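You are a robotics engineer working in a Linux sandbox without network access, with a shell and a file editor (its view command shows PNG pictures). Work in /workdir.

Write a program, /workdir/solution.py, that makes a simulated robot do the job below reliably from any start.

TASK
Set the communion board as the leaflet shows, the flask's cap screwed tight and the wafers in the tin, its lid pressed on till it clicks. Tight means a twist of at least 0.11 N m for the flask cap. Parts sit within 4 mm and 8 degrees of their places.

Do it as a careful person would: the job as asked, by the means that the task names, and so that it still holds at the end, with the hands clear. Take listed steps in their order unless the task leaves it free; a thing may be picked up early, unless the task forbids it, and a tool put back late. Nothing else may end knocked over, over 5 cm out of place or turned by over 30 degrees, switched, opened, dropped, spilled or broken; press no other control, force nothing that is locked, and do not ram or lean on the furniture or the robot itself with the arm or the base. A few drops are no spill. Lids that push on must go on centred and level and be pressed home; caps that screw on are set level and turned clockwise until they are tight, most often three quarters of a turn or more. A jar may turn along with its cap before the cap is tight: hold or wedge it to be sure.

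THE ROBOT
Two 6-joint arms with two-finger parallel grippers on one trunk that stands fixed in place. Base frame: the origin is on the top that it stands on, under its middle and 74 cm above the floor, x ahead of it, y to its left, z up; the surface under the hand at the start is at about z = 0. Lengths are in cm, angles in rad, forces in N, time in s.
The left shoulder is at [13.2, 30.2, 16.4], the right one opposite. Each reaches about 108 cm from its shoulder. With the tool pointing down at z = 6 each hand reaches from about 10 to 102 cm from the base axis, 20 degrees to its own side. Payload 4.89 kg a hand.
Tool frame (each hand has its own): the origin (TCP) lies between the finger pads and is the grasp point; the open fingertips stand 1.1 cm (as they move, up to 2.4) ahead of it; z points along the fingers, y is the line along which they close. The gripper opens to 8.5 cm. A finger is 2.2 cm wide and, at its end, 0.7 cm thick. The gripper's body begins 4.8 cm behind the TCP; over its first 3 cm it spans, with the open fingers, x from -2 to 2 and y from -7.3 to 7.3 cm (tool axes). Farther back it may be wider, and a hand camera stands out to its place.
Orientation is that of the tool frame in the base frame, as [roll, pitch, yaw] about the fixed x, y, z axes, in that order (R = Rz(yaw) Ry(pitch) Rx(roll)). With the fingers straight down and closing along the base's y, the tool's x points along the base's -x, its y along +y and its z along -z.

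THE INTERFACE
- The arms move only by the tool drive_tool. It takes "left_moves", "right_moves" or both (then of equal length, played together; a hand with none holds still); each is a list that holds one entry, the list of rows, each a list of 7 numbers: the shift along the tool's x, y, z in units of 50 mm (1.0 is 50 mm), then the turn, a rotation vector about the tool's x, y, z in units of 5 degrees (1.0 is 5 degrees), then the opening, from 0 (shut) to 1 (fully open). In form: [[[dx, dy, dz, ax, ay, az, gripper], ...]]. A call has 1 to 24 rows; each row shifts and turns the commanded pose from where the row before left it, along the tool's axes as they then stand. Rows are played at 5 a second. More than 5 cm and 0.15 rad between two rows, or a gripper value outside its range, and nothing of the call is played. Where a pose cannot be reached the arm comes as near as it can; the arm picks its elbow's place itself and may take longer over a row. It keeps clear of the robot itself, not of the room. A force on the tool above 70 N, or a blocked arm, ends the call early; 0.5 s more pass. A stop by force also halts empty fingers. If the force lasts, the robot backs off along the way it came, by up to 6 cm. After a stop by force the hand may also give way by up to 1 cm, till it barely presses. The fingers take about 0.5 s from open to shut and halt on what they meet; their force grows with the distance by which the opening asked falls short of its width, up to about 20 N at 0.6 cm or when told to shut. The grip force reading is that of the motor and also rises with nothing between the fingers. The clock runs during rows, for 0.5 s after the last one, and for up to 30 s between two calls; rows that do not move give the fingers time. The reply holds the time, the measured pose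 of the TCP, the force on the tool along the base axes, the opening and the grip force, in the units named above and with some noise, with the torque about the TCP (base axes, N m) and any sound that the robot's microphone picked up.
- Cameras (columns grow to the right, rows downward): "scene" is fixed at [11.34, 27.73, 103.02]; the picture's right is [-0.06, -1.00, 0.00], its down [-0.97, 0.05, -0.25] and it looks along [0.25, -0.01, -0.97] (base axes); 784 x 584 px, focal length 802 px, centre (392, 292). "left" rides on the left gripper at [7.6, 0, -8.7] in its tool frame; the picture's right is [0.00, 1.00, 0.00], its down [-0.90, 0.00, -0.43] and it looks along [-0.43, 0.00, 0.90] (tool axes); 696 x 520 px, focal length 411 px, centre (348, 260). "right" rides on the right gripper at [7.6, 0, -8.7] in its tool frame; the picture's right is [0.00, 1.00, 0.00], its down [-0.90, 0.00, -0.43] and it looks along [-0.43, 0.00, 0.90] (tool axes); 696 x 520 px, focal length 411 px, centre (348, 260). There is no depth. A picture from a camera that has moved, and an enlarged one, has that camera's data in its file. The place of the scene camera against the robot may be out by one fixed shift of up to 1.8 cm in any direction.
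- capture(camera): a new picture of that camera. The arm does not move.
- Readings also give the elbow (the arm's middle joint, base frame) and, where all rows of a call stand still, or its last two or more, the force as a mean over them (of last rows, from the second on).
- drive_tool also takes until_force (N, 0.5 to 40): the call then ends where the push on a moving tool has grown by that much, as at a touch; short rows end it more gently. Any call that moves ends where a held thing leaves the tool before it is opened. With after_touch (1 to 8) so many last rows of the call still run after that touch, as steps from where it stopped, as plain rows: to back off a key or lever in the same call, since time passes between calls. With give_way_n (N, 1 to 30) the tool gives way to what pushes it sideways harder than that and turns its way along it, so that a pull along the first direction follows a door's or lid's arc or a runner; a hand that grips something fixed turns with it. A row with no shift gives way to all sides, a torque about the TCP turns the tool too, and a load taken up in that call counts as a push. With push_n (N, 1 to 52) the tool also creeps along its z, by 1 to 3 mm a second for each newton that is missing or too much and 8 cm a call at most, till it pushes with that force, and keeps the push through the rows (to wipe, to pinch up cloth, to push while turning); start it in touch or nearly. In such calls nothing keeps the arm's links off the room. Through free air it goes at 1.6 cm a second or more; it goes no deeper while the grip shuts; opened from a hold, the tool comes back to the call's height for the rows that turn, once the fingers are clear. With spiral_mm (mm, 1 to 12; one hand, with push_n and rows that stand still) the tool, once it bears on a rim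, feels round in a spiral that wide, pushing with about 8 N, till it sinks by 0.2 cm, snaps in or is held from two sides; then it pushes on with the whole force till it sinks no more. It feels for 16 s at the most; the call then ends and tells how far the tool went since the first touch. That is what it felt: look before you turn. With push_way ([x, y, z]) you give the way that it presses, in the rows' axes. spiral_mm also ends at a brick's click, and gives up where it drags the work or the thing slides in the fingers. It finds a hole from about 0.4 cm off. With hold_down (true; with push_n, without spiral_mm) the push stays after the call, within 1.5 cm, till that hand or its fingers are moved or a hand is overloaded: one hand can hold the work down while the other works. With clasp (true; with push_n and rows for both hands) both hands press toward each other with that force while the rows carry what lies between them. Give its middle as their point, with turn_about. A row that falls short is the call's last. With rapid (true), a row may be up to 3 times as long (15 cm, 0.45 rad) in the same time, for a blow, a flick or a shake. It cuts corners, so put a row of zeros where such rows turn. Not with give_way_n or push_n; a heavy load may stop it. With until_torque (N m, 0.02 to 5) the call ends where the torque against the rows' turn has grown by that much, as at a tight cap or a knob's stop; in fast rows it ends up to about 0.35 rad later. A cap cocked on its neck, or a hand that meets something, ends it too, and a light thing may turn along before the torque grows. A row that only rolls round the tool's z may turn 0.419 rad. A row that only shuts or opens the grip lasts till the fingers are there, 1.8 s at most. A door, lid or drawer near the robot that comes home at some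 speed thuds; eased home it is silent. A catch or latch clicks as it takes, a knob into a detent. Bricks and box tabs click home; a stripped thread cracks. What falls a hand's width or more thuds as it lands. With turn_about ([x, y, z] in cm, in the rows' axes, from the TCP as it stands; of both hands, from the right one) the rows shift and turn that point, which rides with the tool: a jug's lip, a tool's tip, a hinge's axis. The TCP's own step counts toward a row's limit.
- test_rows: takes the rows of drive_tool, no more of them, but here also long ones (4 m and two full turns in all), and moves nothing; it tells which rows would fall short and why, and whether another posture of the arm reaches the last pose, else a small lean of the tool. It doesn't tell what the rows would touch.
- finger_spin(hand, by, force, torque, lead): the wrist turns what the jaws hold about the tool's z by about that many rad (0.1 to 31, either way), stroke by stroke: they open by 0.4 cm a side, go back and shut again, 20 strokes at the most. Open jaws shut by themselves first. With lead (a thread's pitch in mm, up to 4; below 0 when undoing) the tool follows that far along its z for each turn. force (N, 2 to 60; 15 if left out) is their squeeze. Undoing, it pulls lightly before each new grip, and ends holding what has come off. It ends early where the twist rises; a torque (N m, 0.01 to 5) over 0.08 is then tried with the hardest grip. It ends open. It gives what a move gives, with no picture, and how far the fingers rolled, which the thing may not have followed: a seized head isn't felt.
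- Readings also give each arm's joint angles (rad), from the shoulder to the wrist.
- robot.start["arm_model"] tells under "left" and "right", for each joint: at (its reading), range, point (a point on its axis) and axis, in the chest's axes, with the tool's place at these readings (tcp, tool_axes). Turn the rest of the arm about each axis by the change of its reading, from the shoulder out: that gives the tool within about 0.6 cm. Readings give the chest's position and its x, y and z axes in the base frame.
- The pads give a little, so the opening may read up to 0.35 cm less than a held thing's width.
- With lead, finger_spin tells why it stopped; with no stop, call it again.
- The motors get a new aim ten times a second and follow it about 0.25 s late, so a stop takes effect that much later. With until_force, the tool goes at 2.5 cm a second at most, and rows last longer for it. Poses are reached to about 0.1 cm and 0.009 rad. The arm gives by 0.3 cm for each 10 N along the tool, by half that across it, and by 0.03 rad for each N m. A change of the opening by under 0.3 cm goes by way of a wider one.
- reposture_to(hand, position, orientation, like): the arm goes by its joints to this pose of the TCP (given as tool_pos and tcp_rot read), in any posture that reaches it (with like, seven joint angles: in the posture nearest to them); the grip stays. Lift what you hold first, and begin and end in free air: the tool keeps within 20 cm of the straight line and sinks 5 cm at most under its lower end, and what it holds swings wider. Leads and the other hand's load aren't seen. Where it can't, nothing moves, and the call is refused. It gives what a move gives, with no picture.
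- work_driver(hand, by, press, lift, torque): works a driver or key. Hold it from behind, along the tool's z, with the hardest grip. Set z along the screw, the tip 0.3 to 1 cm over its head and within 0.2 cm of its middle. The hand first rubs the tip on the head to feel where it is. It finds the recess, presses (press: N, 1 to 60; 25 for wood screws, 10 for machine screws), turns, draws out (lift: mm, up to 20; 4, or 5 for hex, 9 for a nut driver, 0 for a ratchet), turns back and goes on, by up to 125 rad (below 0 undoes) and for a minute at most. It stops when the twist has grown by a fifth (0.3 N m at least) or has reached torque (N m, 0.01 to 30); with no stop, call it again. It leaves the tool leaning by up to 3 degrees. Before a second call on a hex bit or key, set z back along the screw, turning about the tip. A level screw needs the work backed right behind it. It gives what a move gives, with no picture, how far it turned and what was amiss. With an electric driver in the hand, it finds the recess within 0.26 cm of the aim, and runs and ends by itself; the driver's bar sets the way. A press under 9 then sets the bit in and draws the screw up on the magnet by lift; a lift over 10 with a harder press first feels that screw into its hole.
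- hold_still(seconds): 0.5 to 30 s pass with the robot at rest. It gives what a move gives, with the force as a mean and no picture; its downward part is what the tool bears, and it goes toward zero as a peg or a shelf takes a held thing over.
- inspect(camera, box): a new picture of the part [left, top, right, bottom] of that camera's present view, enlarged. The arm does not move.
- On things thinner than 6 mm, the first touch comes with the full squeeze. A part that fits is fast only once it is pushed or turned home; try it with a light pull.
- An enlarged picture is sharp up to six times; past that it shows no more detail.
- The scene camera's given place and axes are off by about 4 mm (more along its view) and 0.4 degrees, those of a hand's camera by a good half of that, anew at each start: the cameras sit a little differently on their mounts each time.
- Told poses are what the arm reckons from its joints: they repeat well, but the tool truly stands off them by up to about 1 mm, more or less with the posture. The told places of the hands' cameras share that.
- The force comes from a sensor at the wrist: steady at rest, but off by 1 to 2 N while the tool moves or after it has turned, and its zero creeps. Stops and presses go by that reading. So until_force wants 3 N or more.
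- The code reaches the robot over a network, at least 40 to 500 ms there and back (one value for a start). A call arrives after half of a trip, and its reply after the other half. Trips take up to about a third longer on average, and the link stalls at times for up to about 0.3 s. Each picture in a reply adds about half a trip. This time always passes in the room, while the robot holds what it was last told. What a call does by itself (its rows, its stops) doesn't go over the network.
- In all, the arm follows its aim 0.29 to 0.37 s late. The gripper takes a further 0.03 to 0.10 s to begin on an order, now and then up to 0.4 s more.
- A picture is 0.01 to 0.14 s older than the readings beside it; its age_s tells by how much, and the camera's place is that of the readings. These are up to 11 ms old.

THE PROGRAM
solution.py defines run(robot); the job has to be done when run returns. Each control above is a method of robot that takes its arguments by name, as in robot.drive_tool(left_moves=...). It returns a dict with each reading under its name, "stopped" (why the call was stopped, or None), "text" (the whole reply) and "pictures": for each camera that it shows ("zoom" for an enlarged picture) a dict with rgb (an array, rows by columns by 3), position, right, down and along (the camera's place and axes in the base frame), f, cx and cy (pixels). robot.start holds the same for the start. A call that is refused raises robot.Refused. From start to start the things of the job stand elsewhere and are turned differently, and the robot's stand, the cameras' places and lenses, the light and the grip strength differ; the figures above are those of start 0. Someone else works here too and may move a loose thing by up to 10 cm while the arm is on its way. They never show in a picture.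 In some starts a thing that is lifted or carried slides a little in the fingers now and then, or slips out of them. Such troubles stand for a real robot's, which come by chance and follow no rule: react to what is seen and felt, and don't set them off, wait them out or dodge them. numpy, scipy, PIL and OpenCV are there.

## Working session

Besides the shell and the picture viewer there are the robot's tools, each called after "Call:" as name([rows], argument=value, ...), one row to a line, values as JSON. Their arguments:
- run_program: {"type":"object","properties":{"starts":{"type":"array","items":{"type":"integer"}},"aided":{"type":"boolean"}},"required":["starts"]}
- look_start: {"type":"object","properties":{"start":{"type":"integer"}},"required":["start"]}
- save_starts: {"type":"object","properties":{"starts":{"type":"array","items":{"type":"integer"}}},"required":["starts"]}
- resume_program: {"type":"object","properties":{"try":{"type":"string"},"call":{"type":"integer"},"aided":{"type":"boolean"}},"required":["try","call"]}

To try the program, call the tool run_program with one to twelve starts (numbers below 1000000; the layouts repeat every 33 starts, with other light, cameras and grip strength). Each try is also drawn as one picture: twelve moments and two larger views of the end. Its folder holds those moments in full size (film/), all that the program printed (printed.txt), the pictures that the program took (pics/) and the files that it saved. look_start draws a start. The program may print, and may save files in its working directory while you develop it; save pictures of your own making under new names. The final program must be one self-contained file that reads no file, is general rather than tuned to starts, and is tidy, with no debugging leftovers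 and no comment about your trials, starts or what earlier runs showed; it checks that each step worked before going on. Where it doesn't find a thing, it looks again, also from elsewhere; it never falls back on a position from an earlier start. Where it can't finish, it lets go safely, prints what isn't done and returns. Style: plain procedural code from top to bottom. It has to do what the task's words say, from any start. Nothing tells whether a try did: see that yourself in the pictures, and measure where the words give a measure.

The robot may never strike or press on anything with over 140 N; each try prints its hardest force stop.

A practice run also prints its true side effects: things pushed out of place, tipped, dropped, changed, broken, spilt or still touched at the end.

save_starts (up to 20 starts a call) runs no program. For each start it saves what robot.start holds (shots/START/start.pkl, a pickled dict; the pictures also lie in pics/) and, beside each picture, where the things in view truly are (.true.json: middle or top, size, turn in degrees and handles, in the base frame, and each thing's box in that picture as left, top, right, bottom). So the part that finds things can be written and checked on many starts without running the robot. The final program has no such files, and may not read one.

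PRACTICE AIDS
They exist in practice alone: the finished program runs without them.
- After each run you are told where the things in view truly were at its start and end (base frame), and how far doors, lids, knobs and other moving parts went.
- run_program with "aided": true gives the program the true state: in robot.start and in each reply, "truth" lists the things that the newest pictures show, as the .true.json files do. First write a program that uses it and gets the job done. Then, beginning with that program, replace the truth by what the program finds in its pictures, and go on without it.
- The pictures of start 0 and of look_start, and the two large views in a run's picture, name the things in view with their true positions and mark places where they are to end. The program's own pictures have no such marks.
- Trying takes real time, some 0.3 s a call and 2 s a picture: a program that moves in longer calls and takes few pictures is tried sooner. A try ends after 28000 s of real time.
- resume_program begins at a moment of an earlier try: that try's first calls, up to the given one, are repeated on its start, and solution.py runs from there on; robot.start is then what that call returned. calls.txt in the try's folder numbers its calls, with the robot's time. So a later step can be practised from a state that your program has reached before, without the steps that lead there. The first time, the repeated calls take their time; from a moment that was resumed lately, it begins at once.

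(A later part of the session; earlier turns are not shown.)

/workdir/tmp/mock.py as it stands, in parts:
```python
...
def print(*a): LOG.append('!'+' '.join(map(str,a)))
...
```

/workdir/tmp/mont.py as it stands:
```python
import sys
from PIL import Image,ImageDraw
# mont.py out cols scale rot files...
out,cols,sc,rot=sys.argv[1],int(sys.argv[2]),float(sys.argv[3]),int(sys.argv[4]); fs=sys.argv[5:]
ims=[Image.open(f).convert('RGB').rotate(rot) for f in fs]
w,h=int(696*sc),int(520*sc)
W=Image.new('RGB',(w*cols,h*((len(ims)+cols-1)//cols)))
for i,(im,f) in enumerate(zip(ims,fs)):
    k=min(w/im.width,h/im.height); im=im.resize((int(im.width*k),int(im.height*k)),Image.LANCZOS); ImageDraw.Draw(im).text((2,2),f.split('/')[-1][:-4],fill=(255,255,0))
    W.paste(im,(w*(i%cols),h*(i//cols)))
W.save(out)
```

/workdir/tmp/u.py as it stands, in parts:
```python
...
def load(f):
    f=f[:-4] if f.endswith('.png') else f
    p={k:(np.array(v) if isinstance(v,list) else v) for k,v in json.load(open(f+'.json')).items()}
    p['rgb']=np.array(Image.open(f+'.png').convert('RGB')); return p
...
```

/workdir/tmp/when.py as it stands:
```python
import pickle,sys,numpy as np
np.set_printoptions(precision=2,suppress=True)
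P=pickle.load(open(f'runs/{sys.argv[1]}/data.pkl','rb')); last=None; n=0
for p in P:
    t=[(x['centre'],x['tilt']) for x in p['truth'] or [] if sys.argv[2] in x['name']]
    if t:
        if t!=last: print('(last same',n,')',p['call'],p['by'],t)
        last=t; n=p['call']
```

View /workdir/tmp/a.png

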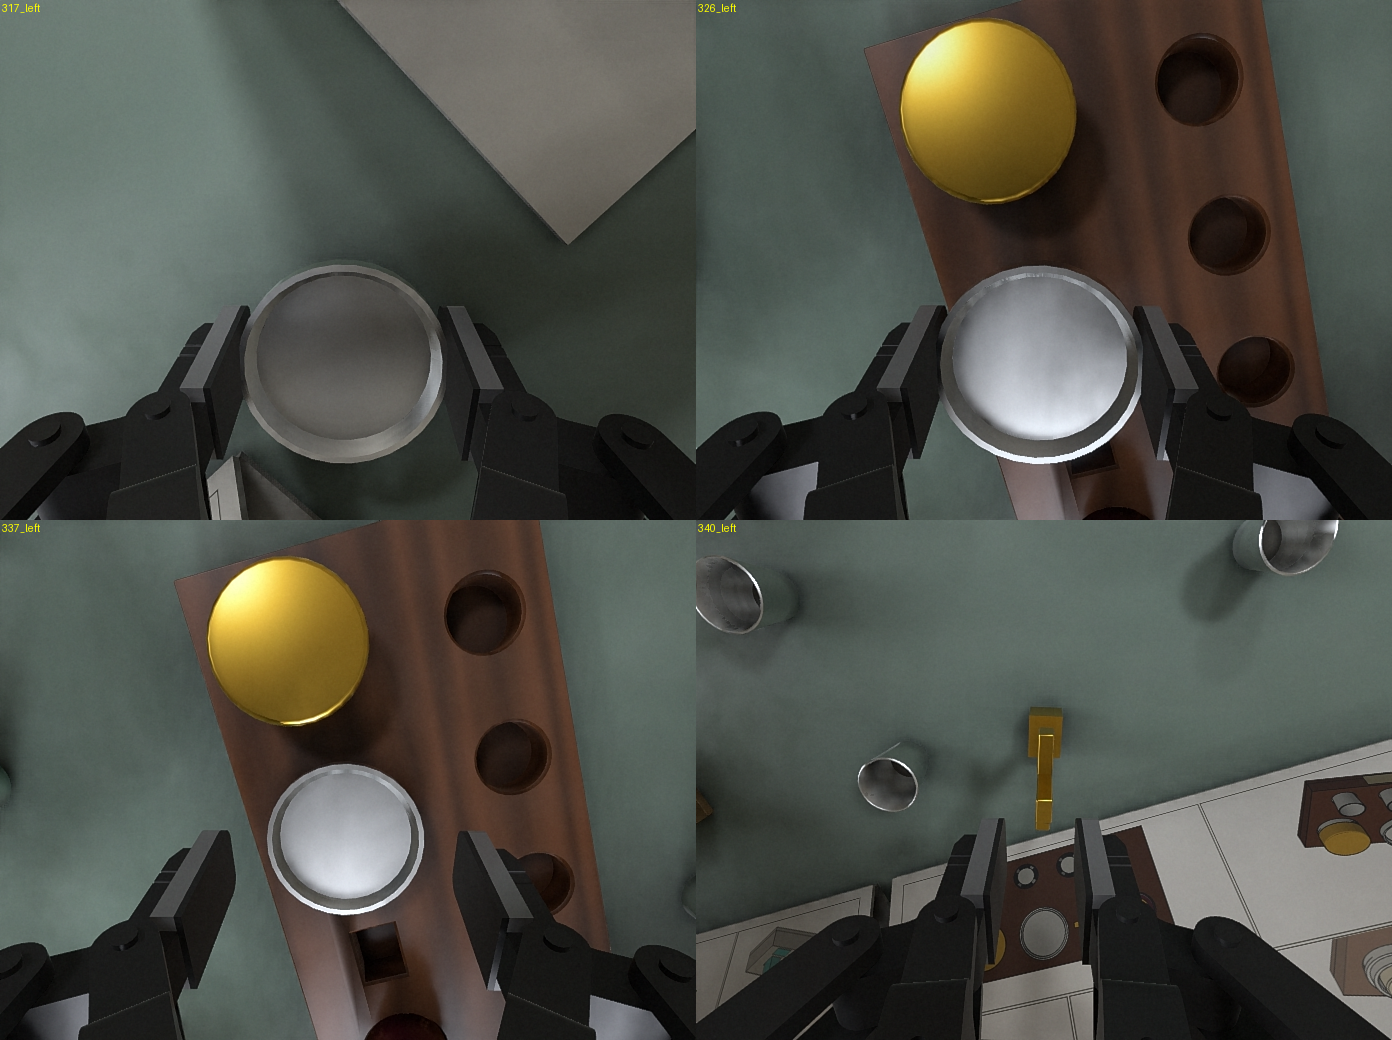

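```bash
cd /workdir && cat tmp/held.py | head -30; cd runs/040_start1026/pics; ls | grep png | awk -F_ '$1>=349 && $1<=450' | tr '\n' ' '; cd /workdir; python3 tmp/mont.py tmp/a.png 3 0.85 0 runs/040_start1026/pics/365_left.png runs/040_start1026/pics/373_left.png runs/040_start1026/pics/378_left.png runs/040_start1026/pics/382_left.png runs/040_start1026/pics/386_left.png runs/040_start1026/film/09_646s.png
```

```text
exec(open('tmp/ds.py').read())
np.set_printoptions(precision=2)
P=pickle.load(open(f'runs/{sys.argv[1]}/data.pkl','rb')); a,b=int(sys.argv[2]),int(sys.argv[3])
for i,p in enumerate(P):
    c=p['cell']
    if a<=p['call']<=b and c['load']:
        h=list(c['load'])[0]; L=c['load'][h]; here=hand_pose(c,h); est=middle_of(L['kind'],part_at(here,L['hold']))
        T=[x for x in p['truth'] if NAME.get(x['name'])==L['kind'].split()[-1]]
        if not T: continue
        t=min(T,key=lambda x:np.linalg.norm(est-x['centre'])); B=[(x['centre'][:2],x['yaw']) for x in p['truth'] if x['name']=='communion board']
        print(p['call'],p['by'],'hand',here,'true in hand',(t['centre']-here[:3])@axes_of(here),'tilt',t['tilt'],'prior est',middle_of(L['kind'],L['hold']),'%.0f'%np.degrees(here[4]+L['hold'][4]),B,c['board']['pose'][:2])
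349_left.png 355_left.png 359_left.png 365_left.png 373_left.png 378_left.png 382_left.png 386_left.png 394_left.png 403_left.png 406_left.png 414_left.png 421_left.png 427_left.png 432_left.png 441_left.png 444_left.png 
```

View /workdir/tmp/a.png

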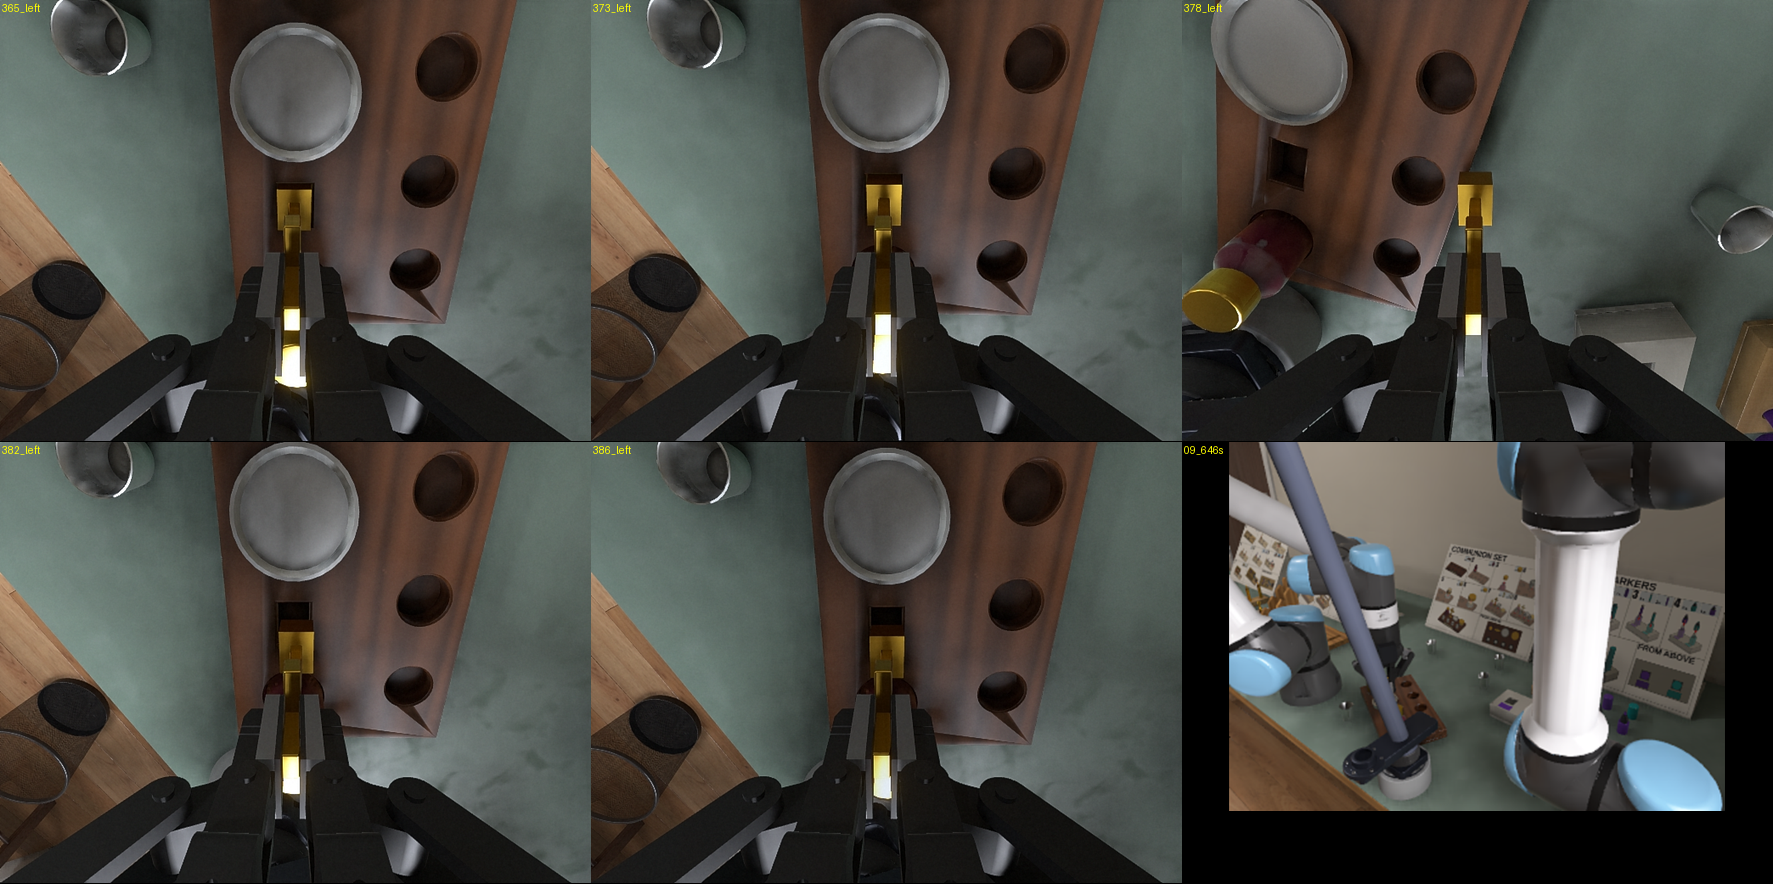

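```bash
cd /workdir && python3 tmp/held.py 040_start1026 300 395; python3 tmp/when.py 040_start1026 cap | tail -8; python3 tmp/when.py 040_start1026 flask | tail -5; python3 - <<'E'
import pickle,numpy as np
P=pickle.load(open('runs/040_start1026/data.pkl','rb'))
print(P[0].keys())
for p in P:
    if 310<=p['call']<=395:
        r=p['cell']['reading']
        print(p['call'],p['by'],r['left_tool_pos'],r['left_tcp_rot'],r['left_ft_force'],r['left_joint angles'],r['left_elbow'], p.get('pic'))
E
```

```text
306 pick_up hand [45.23 18.06  8.28 -0.35 -0.  ] true in hand [ 0.08 -0.03 -2.98] tilt 0 prior est [ 0.    0.   -3.03] -0 [([22.2, 14.8], 83.0)] [22.2  14.97]
312 line_up hand [18.88 10.7  13.19 -1.68 -0.02] true in hand [ 0.22 -0.05 -5.59] tilt 0 prior est [ 0.05  0.1  -3.03] -1 [([13.2, 15.6], 65.0)] [22.2  14.97]
316 look_with hand [22.09 15.09 26.47 -0.59  0.01] true in hand [ 0.21 -0.01 -5.57] tilt 1 prior est [-0.25 -0.05 -3.03] 1 [([13.2, 15.6], 65.0)] [22.2  14.97]
321 line_up hand [ 8.72 13.01 11.72 -2.01  0.01] true in hand [ 0.23 -0.06 -5.52] tilt 2 prior est [-0.25 -0.05 -3.03] 1 [([13.2, 15.6], 65.0)] [13.22 15.73]
329 lower hand [ 8.66 12.89 12.12 -2.01 -0.  ] true in hand [ 0.05 -0.15 -5.32] tilt 4 prior est [-0.25 -0.05 -3.83] -0 [([13.0, 15.7], 65.0)] [13.23 15.65]
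334 line_up hand [18.87 10.75 12.99 -1.68 -0.05] true in hand [ 0.06 -0.03 -5.4 ] tilt 1 prior est [-0.7  -0.1  -3.82] 0 [([13.1, 15.7], 65.0)] [13.23 15.65]
338 line_up hand [ 8.54 12.89 12.87 -2.01 -0.06] true in hand [ 0.16 -0.05 -5.29] tilt 2 prior est [-0.65 -0.05 -3.83] 0 [([13.1, 15.7], 65.0)] [13.04 15.83]
342 line_up hand [ 8.32 12.71 12.83 -2.02 -0.  ] true in hand [ 0.31  0.03 -5.23] tilt 1 prior est [-0.51 -0.05 -3.93] -0 [([13.0, 15.7], 65.0)] [13.05 15.83]
349 line_up hand [24.3   5.81 10.45 -0.79  0.  ] true in hand [ 0.16 -0.01 -5.15] tilt 1 prior est [-0.41 -0.05 -3.83] 0 [([13.0, 15.7], 65.0)] [13.05 15.81]
369 pick_up hand [24.1   5.61  8.29 -0.8  -0.  ] true in hand [ 0.07 -0.08 -2.99] tilt 0 prior est [-0.03  0.   -3.04] -0 [([13.0, 15.7], 65.0)] [13.03 15.86]
375 line_up hand [ 8.47 13.4  11.6  -2.02 -0.  ] true in hand [ 0.16 -0.11 -3.  ] tilt 0 prior est [-0.03  0.05 -3.04] -0 [([13.0, 15.7], 65.0)] [13.03 15.86]
381 lower hand [ 8.64 13.28 12.09 -2.02 -0.  ] true in hand [ 0.13 -0.09 -2.99] tilt 0 prior est [-0.03 -0.05 -2.83] -0 [([13.0, 15.7], 65.0)] [13.05 15.84]
386 line_up hand [ 8.53 13.29 11.49 -2.02 -0.01] true in hand [ 0.12 -0.08 -2.99] tilt 0 prior est [-0.03 -0.1  -2.83] -0 [([13.0, 15.7], 65.0)] [13.05 15.84]
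(last same 338 ) 342 line_up [([6.4, 8.7, 8.2], 0)]
(last same 342 ) 349 line_up [([6.4, 8.7, 8.2], 0), ([45.5, -22.0, 1.7], 0)]
(last same 349 ) 358 look_with [([6.4, 8.7, 8.2], 0)]
(last same 361 ) 369 pick_up [([6.4, 8.7, 8.2], 0), ([45.5, -22.0, 1.7], 0)]
(last same 369 ) 375 line_up [([6.4, 8.7, 8.2], 0)]
(last same 386 ) 394 make_trip [([6.3, 8.9, 8.2], 0)]
(last same 394 ) 397 pick_up [([6.3, 8.9, 8.2], 0), ([45.5, -22.0, 1.7], 0)]
(last same 405 ) 410 line_up [([6.3, 8.9, 8.2], 0)]
(last same 103 ) 154 pick_up [([18.2, 6.0, 4.7], 0), ([18.2, 6.0, 8.2], 0)]
(last same 306 ) 312 line_up [([6.7, 8.5, 4.7], 0), ([6.7, 8.5, 8.2], 0)]
(last same 321 ) 329 lower [([6.5, 8.7, 4.7], 0), ([6.5, 8.7, 8.2], 0)]
(last same 338 ) 342 line_up [([6.4, 8.7, 4.7], 0), ([6.4, 8.7, 8.2], 0)]
(last same 386 ) 394 make_trip [([6.3, 8.9, 4.7], 0), ([6.3, 8.9, 8.2], 0)]
dict_keys(['pic', 'cam', 'call', 'cell', 'truth', 'by'])
312 line_up [18.88, 10.7, 13.19] [3.131, 0.016, 1.458] [-1.2, -4.1, 37.4] [0.768, -0.323, 0.0, 2.414, 2.11, 1.564, -0.916] [-4.2, 50.8, 56.69] {'position': array([19.54, 18.51, 21.86]), 'right': array([ 0.9934, -0.1143,  0.0108]), 'down': array([-0.1071, -0.8894,  0.4443]), 'along': array([-0.0413, -0.4426, -0.8957]), 'f': 411.4, 'cx': 348.0, 'cy': 260.0, 'age_s': 0.103}
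316 look_with [22.09, 15.09, 26.47] [3.134, -0.012, 2.552] [-0.2, -0.1, -1.8] [0.595, -0.501, 0.0, 2.145, 1.634, 1.578, 0.005] [-11.3, 52.89, 53.69] {'position': array([15.74, 19.32, 35.37]), 'right': array([0.5579, 0.8299, 0.0065]), 'down': array([ 0.7518, -0.5087,  0.4197]), 'along': array([ 0.3516, -0.2292, -0.9077]), 'f': 411.4, 'cx': 348.0, 'cy': 260.0, 'age_s': 0.082}
321 line_up [8.72, 13.01, 11.72] [-3.142, -0.014, 1.133] [-0.5, 0.8, -1.9] [1.009, -0.443, 0.0, 2.515, 2.063, 1.583, -0.998] [-4.31, 57.1, 54.81] {'position': array([11.8 , 19.88, 20.63]), 'right': array([ 9.050e-01, -4.254e-01,  6.000e-04]), 'down': array([-0.3868, -0.8223,  0.4176]), 'along': array([-0.1771, -0.378 , -0.9087]), 'f': 411.4, 'cx': 348.0, 'cy': 260.0, 'age_s': 0.083}
329 lower [8.66, 12.89, 12.12] [-3.133, 0.002, 1.131] [-3.9, -0.5, -1.9] [0.998, -0.454, 0.0, 2.508, 2.047, 1.566, -1.012] [-4.69, 57.29, 54.6] {'position': array([11.86, 19.85, 20.91]), 'right': array([ 0.9045, -0.4265, -0.0085]), 'down': array([-0.3814, -0.8177,  0.4312]), 'along': array([-0.1908, -0.3868, -0.9023]), 'f': 411.4, 'cx': 348.0, 'cy': 260.0, 'age_s': 0.095}
334 line_up [18.87, 10.75, 12.99] [3.131, 0.054, 1.457] [-0.4, 1.3, 8.4] [0.742, -0.342, 0.0, 2.438, 2.138, 1.532, -0.941] [-5.0, 51.11, 56.41] {'position': array([19.57, 18.85, 21.36]), 'right': array([ 0.9935, -0.1133,  0.0103]), 'down': array([-0.1044, -0.8716,  0.479 ]), 'along': array([-0.0453, -0.477 , -0.8777]), 'f': 411.4, 'cx': 348.0, 'cy': 260.0, 'age_s': 0.076}
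338 line_up [8.54, 12.89, 12.87] [3.141, 0.056, 1.131] [9.6, -0.6, 39.6] [0.962, -0.511, 0.0, 2.524, 2.039, 1.524, -1.047] [-6.5, 58.7, 53.49] {'position': array([11.84, 20.31, 21.22]), 'right': array([ 9.042e-01, -4.272e-01,  6.000e-04]), 'down': array([-0.3751, -0.7933,  0.4795]), 'along': array([-0.2044, -0.4338, -0.8775]), 'f': 411.4, 'cx': 348.0, 'cy': 260.0, 'age_s': 0.081}
342 line_up [8.32, 12.71, 12.83] [3.141, 0.004, 1.124] [8.6, -6.0, 60.9] [1.016, -0.466, 0.0, 2.496, 2.032, 1.567, -1.002] [-4.71, 57.81, 54.41] {'position': array([11.5 , 19.64, 21.63]), 'right': array([ 0.902 , -0.4319, -0.0019]), 'down': array([-0.3888, -0.814 ,  0.4317]), 'along': array([-0.1879, -0.3887, -0.902 ]), 'f': 411.4, 'cx': 348.0, 'cy': 260.0, 'age_s': 0.109}
349 line_up [24.3, 5.81, 10.45] [3.135, -0.003, 2.355] [1.9, 2.2, 8.8] [0.77, -0.058, 0.0, 2.292, 2.231, 1.578, -0.016] [3.69, 43.2, 58.8] {'position': array([18.83, 11.22, 19.3 ]), 'right': array([0.709 , 0.7051, 0.0078]), 'down': array([ 0.6352, -0.6435,  0.4271]), 'along': array([ 0.3062, -0.2979, -0.9041]), 'f': 411.4, 'cx': 348.0, 'cy': 260.0, 'age_s': 0.101}
358 look_with [13.1, 15.89, 19.9] [-3.138, 0.002, 2.353] [0.0, -0.1, -0.3] [0.782, -0.637, 0.0, 2.374, 1.74, 1.567, -0.007] [-12.42, 59.29, 50.6] {'position': array([ 7.68, 21.42, 28.71]), 'right': array([ 0.7113,  0.7029, -0.0042]), 'down': array([ 0.6352, -0.6401,  0.432 ]), 'along': array([ 0.301 , -0.3099, -0.9019]), 'f': 411.4, 'cx': 348.0, 'cy': 260.0, 'age_s': 0.087}
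361 pick_up [23.89, 5.86, 15.23] [3.14, 0.003, 2.353] [0.0, 0.2, -0.1] [0.773, -0.148, 0.0, 2.227, 2.08, 1.573, -0.016] [0.99, 45.88, 58.4] {'position': array([18.42, 11.36, 24.01]), 'right': array([0.7112, 0.703 , 0.0014]), 'down': array([ 0.6332, -0.6416,  0.4327]), 'along': array([ 0.3051, -0.3069, -0.9015]), 'f': 411.4, 'cx': 348.0, 'cy': 260.0, 'age_s': 0.078}
369 pick_up [24.1, 5.61, 8.29] [3.14, 0.002, 2.344] [-0.3, 0.0, 0.2] [0.775, -0.016, 0.0, 2.327, 2.313, 1.573, -0.024] [5.11, 41.9, 58.9] {'position': array([18.7 , 11.17, 17.04]), 'right': array([0.7171, 0.6969, 0.0018]), 'down': array([ 0.6279, -0.6472,  0.4321]), 'along': array([ 0.3023, -0.3088, -0.9018]), 'f': 411.4, 'cx': 348.0, 'cy': 260.0, 'age_s': 0.101}
375 line_up [8.47, 13.4, 11.6] [3.136, 0.002, 1.124] [-2.0, -1.5, -2.6] [1.0, -0.469, 0.0, 2.534, 2.068, 1.573, -1.016] [-5.01, 57.78, 54.3] {'position': array([11.6 , 20.39, 20.39]), 'right': array([ 0.9014, -0.433 ,  0.0043]), 'down': array([-0.3923, -0.8124,  0.4314]), 'along': array([-0.1832, -0.3906, -0.9021]), 'f': 411.4, 'cx': 348.0, 'cy': 260.0, 'age_s': 0.086}
381 lower [8.64, 13.28, 12.09] [3.138, 0.0, 1.126] [0.4, -0.3, -1.7] [0.997, -0.473, 0.0, 2.52, 2.051, 1.573, -1.019] [-5.1, 57.9, 54.2] {'position': array([11.77, 20.23, 20.87]), 'right': array([ 0.9015, -0.4328,  0.0032]), 'down': array([-0.3918, -0.813 ,  0.4308]), 'along': array([-0.1838, -0.3896, -0.9025]), 'f': 411.4, 'cx': 348.0, 'cy': 260.0, 'age_s': 0.081}
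386 line_up [8.53, 13.29, 11.49] [-3.14, 0.005, 1.118] [0.4, -0.2, -1.2] [0.995, -0.463, 0.0, 2.532, 2.07, 1.566, -1.028] [-4.89, 57.51, 54.39] {'position': array([11.77, 20.24, 20.26]), 'right': array([ 0.899 , -0.4379, -0.0024]), 'down': array([-0.3936, -0.8103,  0.4342]), 'along': array([-0.1921, -0.3894, -0.9008]), 'f': 411.4, 'cx': 348.0, 'cy': 260.0, 'age_s': 0.079}
394 make_trip [8.6, 13.26, 16.13] [3.131, -0.002, 1.114] [-0.1, 0.6, -0.6] [1.005, -0.532, 0.0, 2.435, 1.911, 1.578, -1.023] [-6.21, 59.8, 53.0] {'position': array([11.75, 20.16, 24.9 ]), 'right': array([ 0.8965, -0.443 ,  0.0106]), 'down': array([-0.4044, -0.8081,  0.4282]), 'along': array([-0.1811, -0.3881, -0.9036]), 'f': 411.4, 'cx': 348.0, 'cy': 260.0, 'age_s': 0.096}
```

```bash
cd /workdir && cat src/5_plan.py
```

```text
# ---------------------------------------------------------------- what is in the way

def carve(cell, view):
    """What lies between a camera and bare table top is empty: lower the map of unknown clutter accordingly."""
    bare = cv2.erode(cv2.medianBlur(view["table"], 7), np.ones((3, 3))) * (view["range"] > 900)
    for z in range(0, CLUTTER_TOP, 2):
        empty = sample(bare, project(view, ground_grid(*WORK_AREA, 1.0, z))) > 0
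        cell["clutter"][empty] = np.minimum(cell["clutter"][empty], z)


def chart_clutter(cell):
    """Strike the known things from the clutter map and work out the distance to the rest.

    Only the leaflets stand over 10 cm high.  They are well ahead of the robot and lean away from it:
    clutter there is taken to rise no faster than they do from its near edge, and not to fall again behind.
    """
    ground = ground_grid(*WORK_AREA, 1.0, 0)
    for thing in cell["things"]:
        for z in (1.0, 2.8):
            cell["clutter"][distance_to(thing["kind"], thing["pose"], ground + z * UP) < 1.6] = 0
    for base in cell["base"].values():
        cell["clutter"][np.linalg.norm(ground[..., :2] - base[:2], axis=-1) < 10] = 0
    heights, depth, highest = ndimage.grey_opening(cell["clutter"], 2), 0, 0
    for x, row in zip(ground[:, 0, 0], heights):
        depth, highest = (depth + 1) * (row > 0) * (x > 20), np.maximum(highest, row) * (row > 0)
        row[:] = np.minimum(highest, np.maximum(10, 1.4 * depth + 2))
    solid = np.arange(CLUTTER_TOP + 10) < heights[..., None]
    cell["leeway"] = ndimage.distance_transform_edt(~solid) - ndimage.distance_transform_edt(solid)


def clutter_gap(cell, balls):
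    """For each set of balls, how far it keeps from the clutter.  High up, where the leaflets are, it counts as less."""
    index = np.moveaxis(balls[..., :3] - [*WORK_AREA[0], 0], -1, 0)
    radius = balls[..., 3] + np.clip((balls[..., 2] - 12) / 3, 0, 3)
    return (ndimage.map_coordinates(cell["leeway"], index, order=1, mode="nearest") - radius).min(-1)


def thing_gaps(things, balls):
    """For each thing and each set of balls, their least distance, counted up to 5 cm."""
    gaps = np.full((len(things) + 1, *balls.shape[:-1]), 5.0)
    for gap, thing in zip(gaps, things):
        kind, pose = thing["kind"], thing["pose"]
        apart = np.linalg.norm(balls[..., :3] - middle_of(kind, pose), axis=-1) - balls[..., 3]
        near = apart < 1.2 * radius_of(kind) + height_of(kind) / 2 + 5
        gap[near] = np.minimum(distance_to(kind, pose, balls[near][:, :3]) - balls[near][:, 3], 5)
    return gaps.min(-1)


def others_than(cell, thing):
    return [other for other in cell["things"] if other is not thing]


def part_balls(kind):
    points = edges_of(kind)[:, :3]
    points = points[::len(points) // 60 | 1]
    return np.column_stack([points, np.zeros(len(points))])


def moving_balls(cell, hand, poses, gap):
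    """The hand and the arm's outer links, these with an allowance for their housings."""
    arm = posture(cell, hand, poses)
    links = [(arm["upper"][:, 4:], 2.5), (arm["fore"], 3.5), (arm["wrist"], 1.3)]
    return np.concatenate([carried(poses, hand_balls(gap)), *[balls + [0, 0, 0, more] for balls, more in links]], 1)


def swing_range(cell, hand):
    """The headings between which an arm can swing without the low end of its upper arm sweeping over something.

    A tall part that has not been seen yet may stand behind the left arm, or anywhere before any part has been.
    """
    now, ends, limits = heading_of(cell, hand), (-3.0, 3.0), []
    if hand == "left" and {"cross", "flask"} - cell["seen"]:
        ends = (-3.0 if cell["seen"] else now, max(now, cell["first heading"]))
    for end in ends:
        headings = np.linspace(now, end, 60)
        arm = posture(cell, hand, np.array([park_pose(cell, hand, heading) for heading in headings]))
        gaps = thing_gaps(cell["things"], np.concatenate([arm["shoulder"], arm["upper"][:, :1] + [0, 0, 0, 3.8]], 1))
        clear = (gaps > np.minimum(0.5, gaps[:, :1] - 0.01)).all(0)
        limits.append(headings[np.cumprod(clear).sum() - 1])
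    return limits


def within_reach(cell, hand, poses, limits):
    arm = posture(cell, hand, poses)
    return arm["ok"] & (limits[0] - 0.02 < arm["heading"]) & (arm["heading"] < limits[1] + 0.02)


# ---------------------------------------------------------------- getting about

def crossing(base, start, end, bulge, hump):
    """Poses from start to end: straight if the bulge is None, else round the arm's base and bulging to one side."""
    fine, swell = np.linspace(start, end, 200), np.sin(np.linspace(0, np.pi, 200))
    fine[:, 2] += hump * swell
    if bulge is not None:
        one, two = complex(*(start[:2] - base[:2])), complex(*(end[:2] - base[:2]))
        arc = np.linspace(abs(one), abs(two), 200) * np.exp(1j * np.linspace(np.angle(one), np.angle(two), 200))
        arc += 1j * bulge * swell * np.exp(1j * np.angle(two - one))
        fine[:, :2] = base[:2] + np.column_stack([arc.real, arc.imag])
    change = np.diff(fine, axis=0)
    rows = np.maximum(np.linalg.norm(change[:, :3], axis=1) / 3.5, np.linalg.norm(change[:, 3:], axis=1) / 0.11)
    marks = np.linspace(0, rows.sum(), int(rows.sum()) + 2)[1:-1]
    return [*fine[1:][np.searchsorted(rows.cumsum(), marks)], end]


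def routes(cell, hand, start, goal):
    """Ways from start to goal as (length, rise, crossing, descent), the shorter first.  An empty hand goes high."""
    levels = [{z, z + 2.5, z + 5, *[level for level in (12, CRUISE, 24, 34, 48) if level > min(z, 30)]}
              for z in (start[2], goal[2])]
    span, shapes = np.linalg.norm(goal[:2] - start[:2]), []
    for first, last, bulge, hump in product(*levels, (None, 0, -8, 8, -17, 17), (0, 6)):
        length = abs(first - start[2]) + np.hypot(span, last - first) + abs(last - goal[2]) + hump + abs(bulge or 0)
        length += 3 * (hand not in cell["load"]) * (max(CRUISE - first, 0) + max(CRUISE - last, 0))
        shapes.append((length, raised(start, first - start[2]), raised(goal, last - goal[2]), bulge, hump))
    for length, first, last, bulge, hump in sorted(shapes, key=lambda shape: shape[0]):
        yield (length, steps_to(start, first, 3), crossing(cell["base"][hand], first, last, bulge, hump),
               steps_to(last, goal, 3))


def route_risk(cell, hand, poses, aloft, gap):
    """What it costs, as a length, to pass things and clutter as closely as these poses do; infinite if too close."""
    balls, load = moving_balls(cell, hand, poses, gap), cell["load"].get(hand)
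    if load:
        balls = np.concatenate([balls, carried(part_at(poses, load["hold"]), part_balls(load["kind"]))], 1)
    known = np.minimum(thing_gaps(cell["things"], balls).min(0), (balls[..., 2] - balls[..., 3]).min(1))
    unknown = clutter_gap(cell, balls)
    for risk, margin, doubt in ((0, 2.0, 2.0), (25, 1.3, 1.0), (60, 0.6, 0.3), (150, 0.6, -2.0)):
        if (known[aloft].min() > margin and known.min() > min(known[0], known[-1], 0.6) - 0.3
                and unknown[aloft].min() > doubt and unknown.min() > min(unknown[0], unknown[-1], doubt) - 0.5):
            return risk
    return np.inf


def find_route(cell, hand, goal):
    """Poses that lead to the goal with room to spare, or None."""
    start, goal, other = hand_pose(cell, hand), unwound(cell, hand, goal)[0], hand_pose(cell, OTHER[hand])
    gap, limits = max(finger_gap(cell, hand), cell["gap"][hand]), swing_range(cell, hand)
    start_room, goal_room = self_clearance(cell, hand, np.array([start, goal]), gap, other)
    needed, best, least = min(SELF_MARGIN - 1, start_room - 0.2), None, np.inf
    for length, rise, over, descent in routes(cell, hand, start, goal):
        if length >= least or goal_room < max(SELF_MARGIN - 0.5, needed):
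            break
        poses = np.array([start, *rise, *over, *descent])
        if not within_reach(cell, hand, poses[2:], limits).all():
            continue
        cost = length + route_risk(cell, hand, poses, slice(len(rise), -len(descent)), gap)
        if cost < least and (room := self_clearance(cell, hand, poses[2:], gap, other).min()) > needed:
            cost += 30 * max(min(SELF_MARGIN + 0.3, start_room, goal_room) - room, 0)
            if cost < least and robot_agrees(cell, hand, poses[1:]):
                best, least = [*rise, rise[-1], *over, over[-1], *descent], cost
            elif cost < least:
                needed = min(room, needed + 0.4) + 0.1
    return best


def travel(cell, hand, goal, route=None):
    """Take the hand to a pose, gently if it carries something.  A pose that it fails to get to is shunned."""
    route = route or find_route(cell, hand, goal)
    if route and hand in cell["load"]:
        route = [pose for pair in zip([hand_pose(cell, hand), *route], route) for pose in steps_to(*pair, 2.0)]
    if route is None or play(cell, hand, rows_through(cell, hand, route), rest=1):
        if hand in cell["load"] and not is_holding(cell, hand):
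            raise Setback(f"the {cell['load'][hand]['kind']} slipped out of the fingers")
        cell["shunned"][hand].append(goal)
        raise Setback(f"the {hand} hand {'was stopped on its' if route else 'has no clear'} way to {goal[:3].round()}")


def parking_places(cell, hand):
    """Where an idle arm may wait, each place with its cost, cheapest first.  It stays put while the other carries."""
    if cell["load"]:
        return [(0.0, hand_pose(cell, hand))]
    now, limits = heading_of(cell, hand), swing_range(cell, hand)
    parks = [(price, np.clip(heading, *limits)) for heading, price in PARKS[hand]]
    parks = sorted((price + 0.5 * (abs(heading - now) > 0.1), heading) for price, heading in parks)
    return [(price, park_pose(cell, hand, heading)) for price, heading in parks]


def crowding(cell, hand, poses, gap, things):
    """For each pose, a cost that grows as the arm nears things or its limits; infinite beyond them."""
    balls, arm, limits = moving_balls(cell, hand, poses, gap), posture(cell, hand, poses), swing_range(cell, hand)
    gaps, unknown = thing_gaps(things, balls), clutter_gap(cell, balls)
    cost = 4 * np.exp(-np.maximum(gaps, 0) / 0.5).sum(0) + 3 * np.exp(-unknown / 1.2)
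    cost += 3 * (abs(arm["roll"]) > 2.75) + 4 * (abs(arm["heading"][:, None] - limits).min(1) < 0.04)
    cost += 0.12 * abs(arm["roll"] - posture(cell, hand, hand_pose(cell, hand)[None])["roll"])
    for pose in cell["shunned"][hand]:
        alike = np.abs(axes_of(poses) - axes_of(pose)).max(axis=(1, 2)) < 0.4
        cost += 6 * alike * (np.linalg.norm(poses[:, :2] - pose[:2], axis=1) < 3)
    usable = within_reach(cell, hand, poses, limits) & (gaps.min(0) > 0.1) & (unknown > -2)
    return np.where(usable & ((balls[..., 2] - 1.2 * balls[..., 3]).min(1) > 0.1), cost, np.inf)


def choose(cell, hand, stations, limit=np.inf):
    """Take one pose at each station, and a waiting place for the other arm that leaves room for them all.

    A station is (poses, their costs, finger gap, how far above them the hand must also get).
    Returns (cost, waiting place, the index of the pose at each station), or None if nothing is cheaper than the limit.
    """
    best = None
    for price, park in parking_places(cell, OTHER[hand]):
        if price + sum(station[1].min() for station in stations) >= limit:
            break
        chosen = []
        for poses, costs, gap, lift in stations:
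            order = np.argsort(costs)[:np.isfinite(costs).sum()]
            room = np.minimum(*(self_clearance(cell, hand, raised(poses[order], up), gap, park) for up in (0, lift)))
            totals = np.where(room > SELF_MARGIN, costs[order] + 3 * np.exp(SELF_MARGIN - room), np.inf)
            chosen.append(order[totals.argmin()])
            price += totals.min()
        if price < limit:
            best, limit = (price, park, chosen), price
    return best


def go_to(cell, hand, goal, park):
    """Send the other arm to its waiting place, making way for it if need be, and this hand to its goal."""
    other = OTHER[hand]
    if np.linalg.norm(hand_pose(cell, other)[:3] - park[:3]) > 2:
        if not find_route(cell, other, park):
            travel(cell, hand, parking_places(cell, hand)[0][1])
        travel(cell, other, park)
    cell["worker"] = hand
    travel(cell, hand, goal)


def go_to_best(cell, hand, poses, costs=0.0, lift=0.0):
    """Bring the hand above the best of these poses, and return that pose's index."""
    gap = max(finger_gap(cell, hand), cell["gap"][hand])
    costs = costs + crowding(cell, hand, raised(poses, lift), gap, cell["things"])
    choice = choose(cell, hand, [(poses, costs, gap, lift)])
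    if choice is None:
        raise Setback(f"the {hand} hand cannot get to {np.round(poses[:, :3].mean(0))}")
    _, park, (index,) = choice
    go_to(cell, hand, raised(poses[index], lift), park)
    return index


# ---------------------------------------------------------------- choosing grips

def turns_of(kind, pose):
    """All the poses that leave a part standing or lying just as it is in this one, keeping the tilt."""
    if abs(np.sin(pose[4])) > 0.01:
        return pose[None]
    return pose + np.outer(np.arange(0, 2 * np.pi, np.pi / 12 if is_round(kind) else np.pi), [0, 0, 0, 1, 0])


def hold_for(kind, lean, ends, shift=0.0):
    """The part's pose in the hand, leaning this much, gripped as deeply as both ends of its trip allow; or None.

    Each end is (the part's tilt there, how far above its lowest point the fingertips must stay).
    With a shift the part is held near a corner of the pads, which gets them into tighter places.
    """
    width, height, bite = GRIP[kind]
    bite = min(bite, 0.8) if shift else bite
    for tilt, clear in ends:
        above, slant = resting(kind, 0, 0, tilt=tilt)[2] + height * np.cos(tilt) - clear, np.sin(tilt - lean)
        bite = min(bite, (above - 1.1 * abs(slant) + shift * slant) / max(np.cos(tilt - lean), 0.1))
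    if bite < (0.45 if is_round(kind) else 0.0):
        return None
    return np.array([shift - height * np.sin(lean), 0, bite - tip_ahead(width) - height * np.cos(lean), 0, lean])


def fingertip_height(poses, gap):
    return poses[..., 2] - tip_ahead(gap) * np.cos(poses[..., 4]) - 1.1 * abs(np.sin(poses[..., 4]))


def landing_poses(kind, hold, goal):
    """The hand's poses for each of the goal's: the part is down, or all but down with the fingertips at the rim."""
    poses = hand_for(goal["poses"], hold)
    poses[:, 2] += np.maximum(goal["ledge"] + 0.2 - fingertip_height(poses, GRIP[kind][0]), 0)
    return poses


def landing_station(cell, hand, kind, poses, goal):
    """Landing poses cost their crowding, and a little for having the camera on the side away from the board."""
    gap, camera = GRIP[kind][0] + RELEASE_ROOM, placed(poses, [[-7.6, 0, 8.7]])[:, 0, :2]
    outside = np.linalg.norm(camera - cell["board"]["pose"][:2], axis=1)
    costs = crowding(cell, hand, poses, gap, cell["things"]) + goal["costs"] + 0.04 * (outside - outside.min())
    return poses, costs, gap, goal["lift"] + 4


def look_lift(kind, pose, hand_poses):
    """How far above its gripping pose the hand stops for a last look."""
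    return top_of(kind, pose) + 2.2 - fingertip_height(hand_poses, GRIP[kind][0]).min()


def bars_left_arm(cell):
    """Whether the flask's place is so near the left shoulder that this arm cannot swing past once it is set."""
    return np.linalg.norm(seat_pose(cell, STEPS[0])[:2] - cell["base"]["left"][:2]) < 23


def plan_trip(cell, thing, goal, limit=np.inf):
    """The cheapest way to grip a part and land it at the goal, or None."""
    kind, pose, best = thing["kind"], thing["pose"], None
    width, landing = GRIP[kind][0], goal["poses"][0, 4]
    hands = ["right"] if goal["step"] and bars_left_arm(cell) else [cell["worker"], OTHER[cell["worker"]]]
    stances = [turns_of(kind, pose)]
    if len(stances[0]) == 1:
        stances.append((pose * [1, 1, 1, 1, -1] + [0, 0, 0, np.pi, 0])[None])
    clear = max(0.3, goal["ledge"] - goal["poses"][0, 2] + 0.2 - LONGEST_FALL)
    shifts = (0, 0.55, -0.55) + (0.85, -0.85, 1.1, -1.1) * (not goal["step"])
    for shift, notch, hand, stance in product(shifts, (0, 1, -1, 2, -2, 3, -3, 4, 5, 6), hands, stances):
        lean = wrap(stance[0, 4] - notch * np.pi / 12)
        tilts = wrap(np.array([stance[0, 4], landing]) - lean)
        price = (np.where(tilts > 0, 2, -3) * tilts).sum() + 5 * bool(goal["step"]) * tilts[1] ** 2 + 15 * shift ** 2
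        price += 1.5 * (hand != cell["worker"]) + (hand not in cell["mount"])
        hold = hold_for(kind, lean, [(stance[0, 4], 0.3), (landing, clear)], shift)
        if price >= limit or hold is None or not goal["tilts"][0] <= tilts[1] <= goal["tilts"][1]:
            continue
        picks, puts = hand_for(stance, hold), landing_poses(kind, hold, goal)
        picks[:, 4], puts[:, 4] = tilts
        stations = [(picks, crowding(cell, hand, picks, width + GRIP_ROOM, others_than(cell, thing)),
                     width + GRIP_ROOM, look_lift(kind, pose, picks))]
        if not choose(cell, hand, stations, limit - price):
            continue
        if choice := choose(cell, hand, [*stations, landing_station(cell, hand, kind, puts, goal)], limit - price):
            limit = price + choice[0]
            best = {"cost": limit, "hand": hand, "park": choice[1], "pick": picks[choice[2][0]],
                    "hold": hold, "goal": goal}
    return best
```

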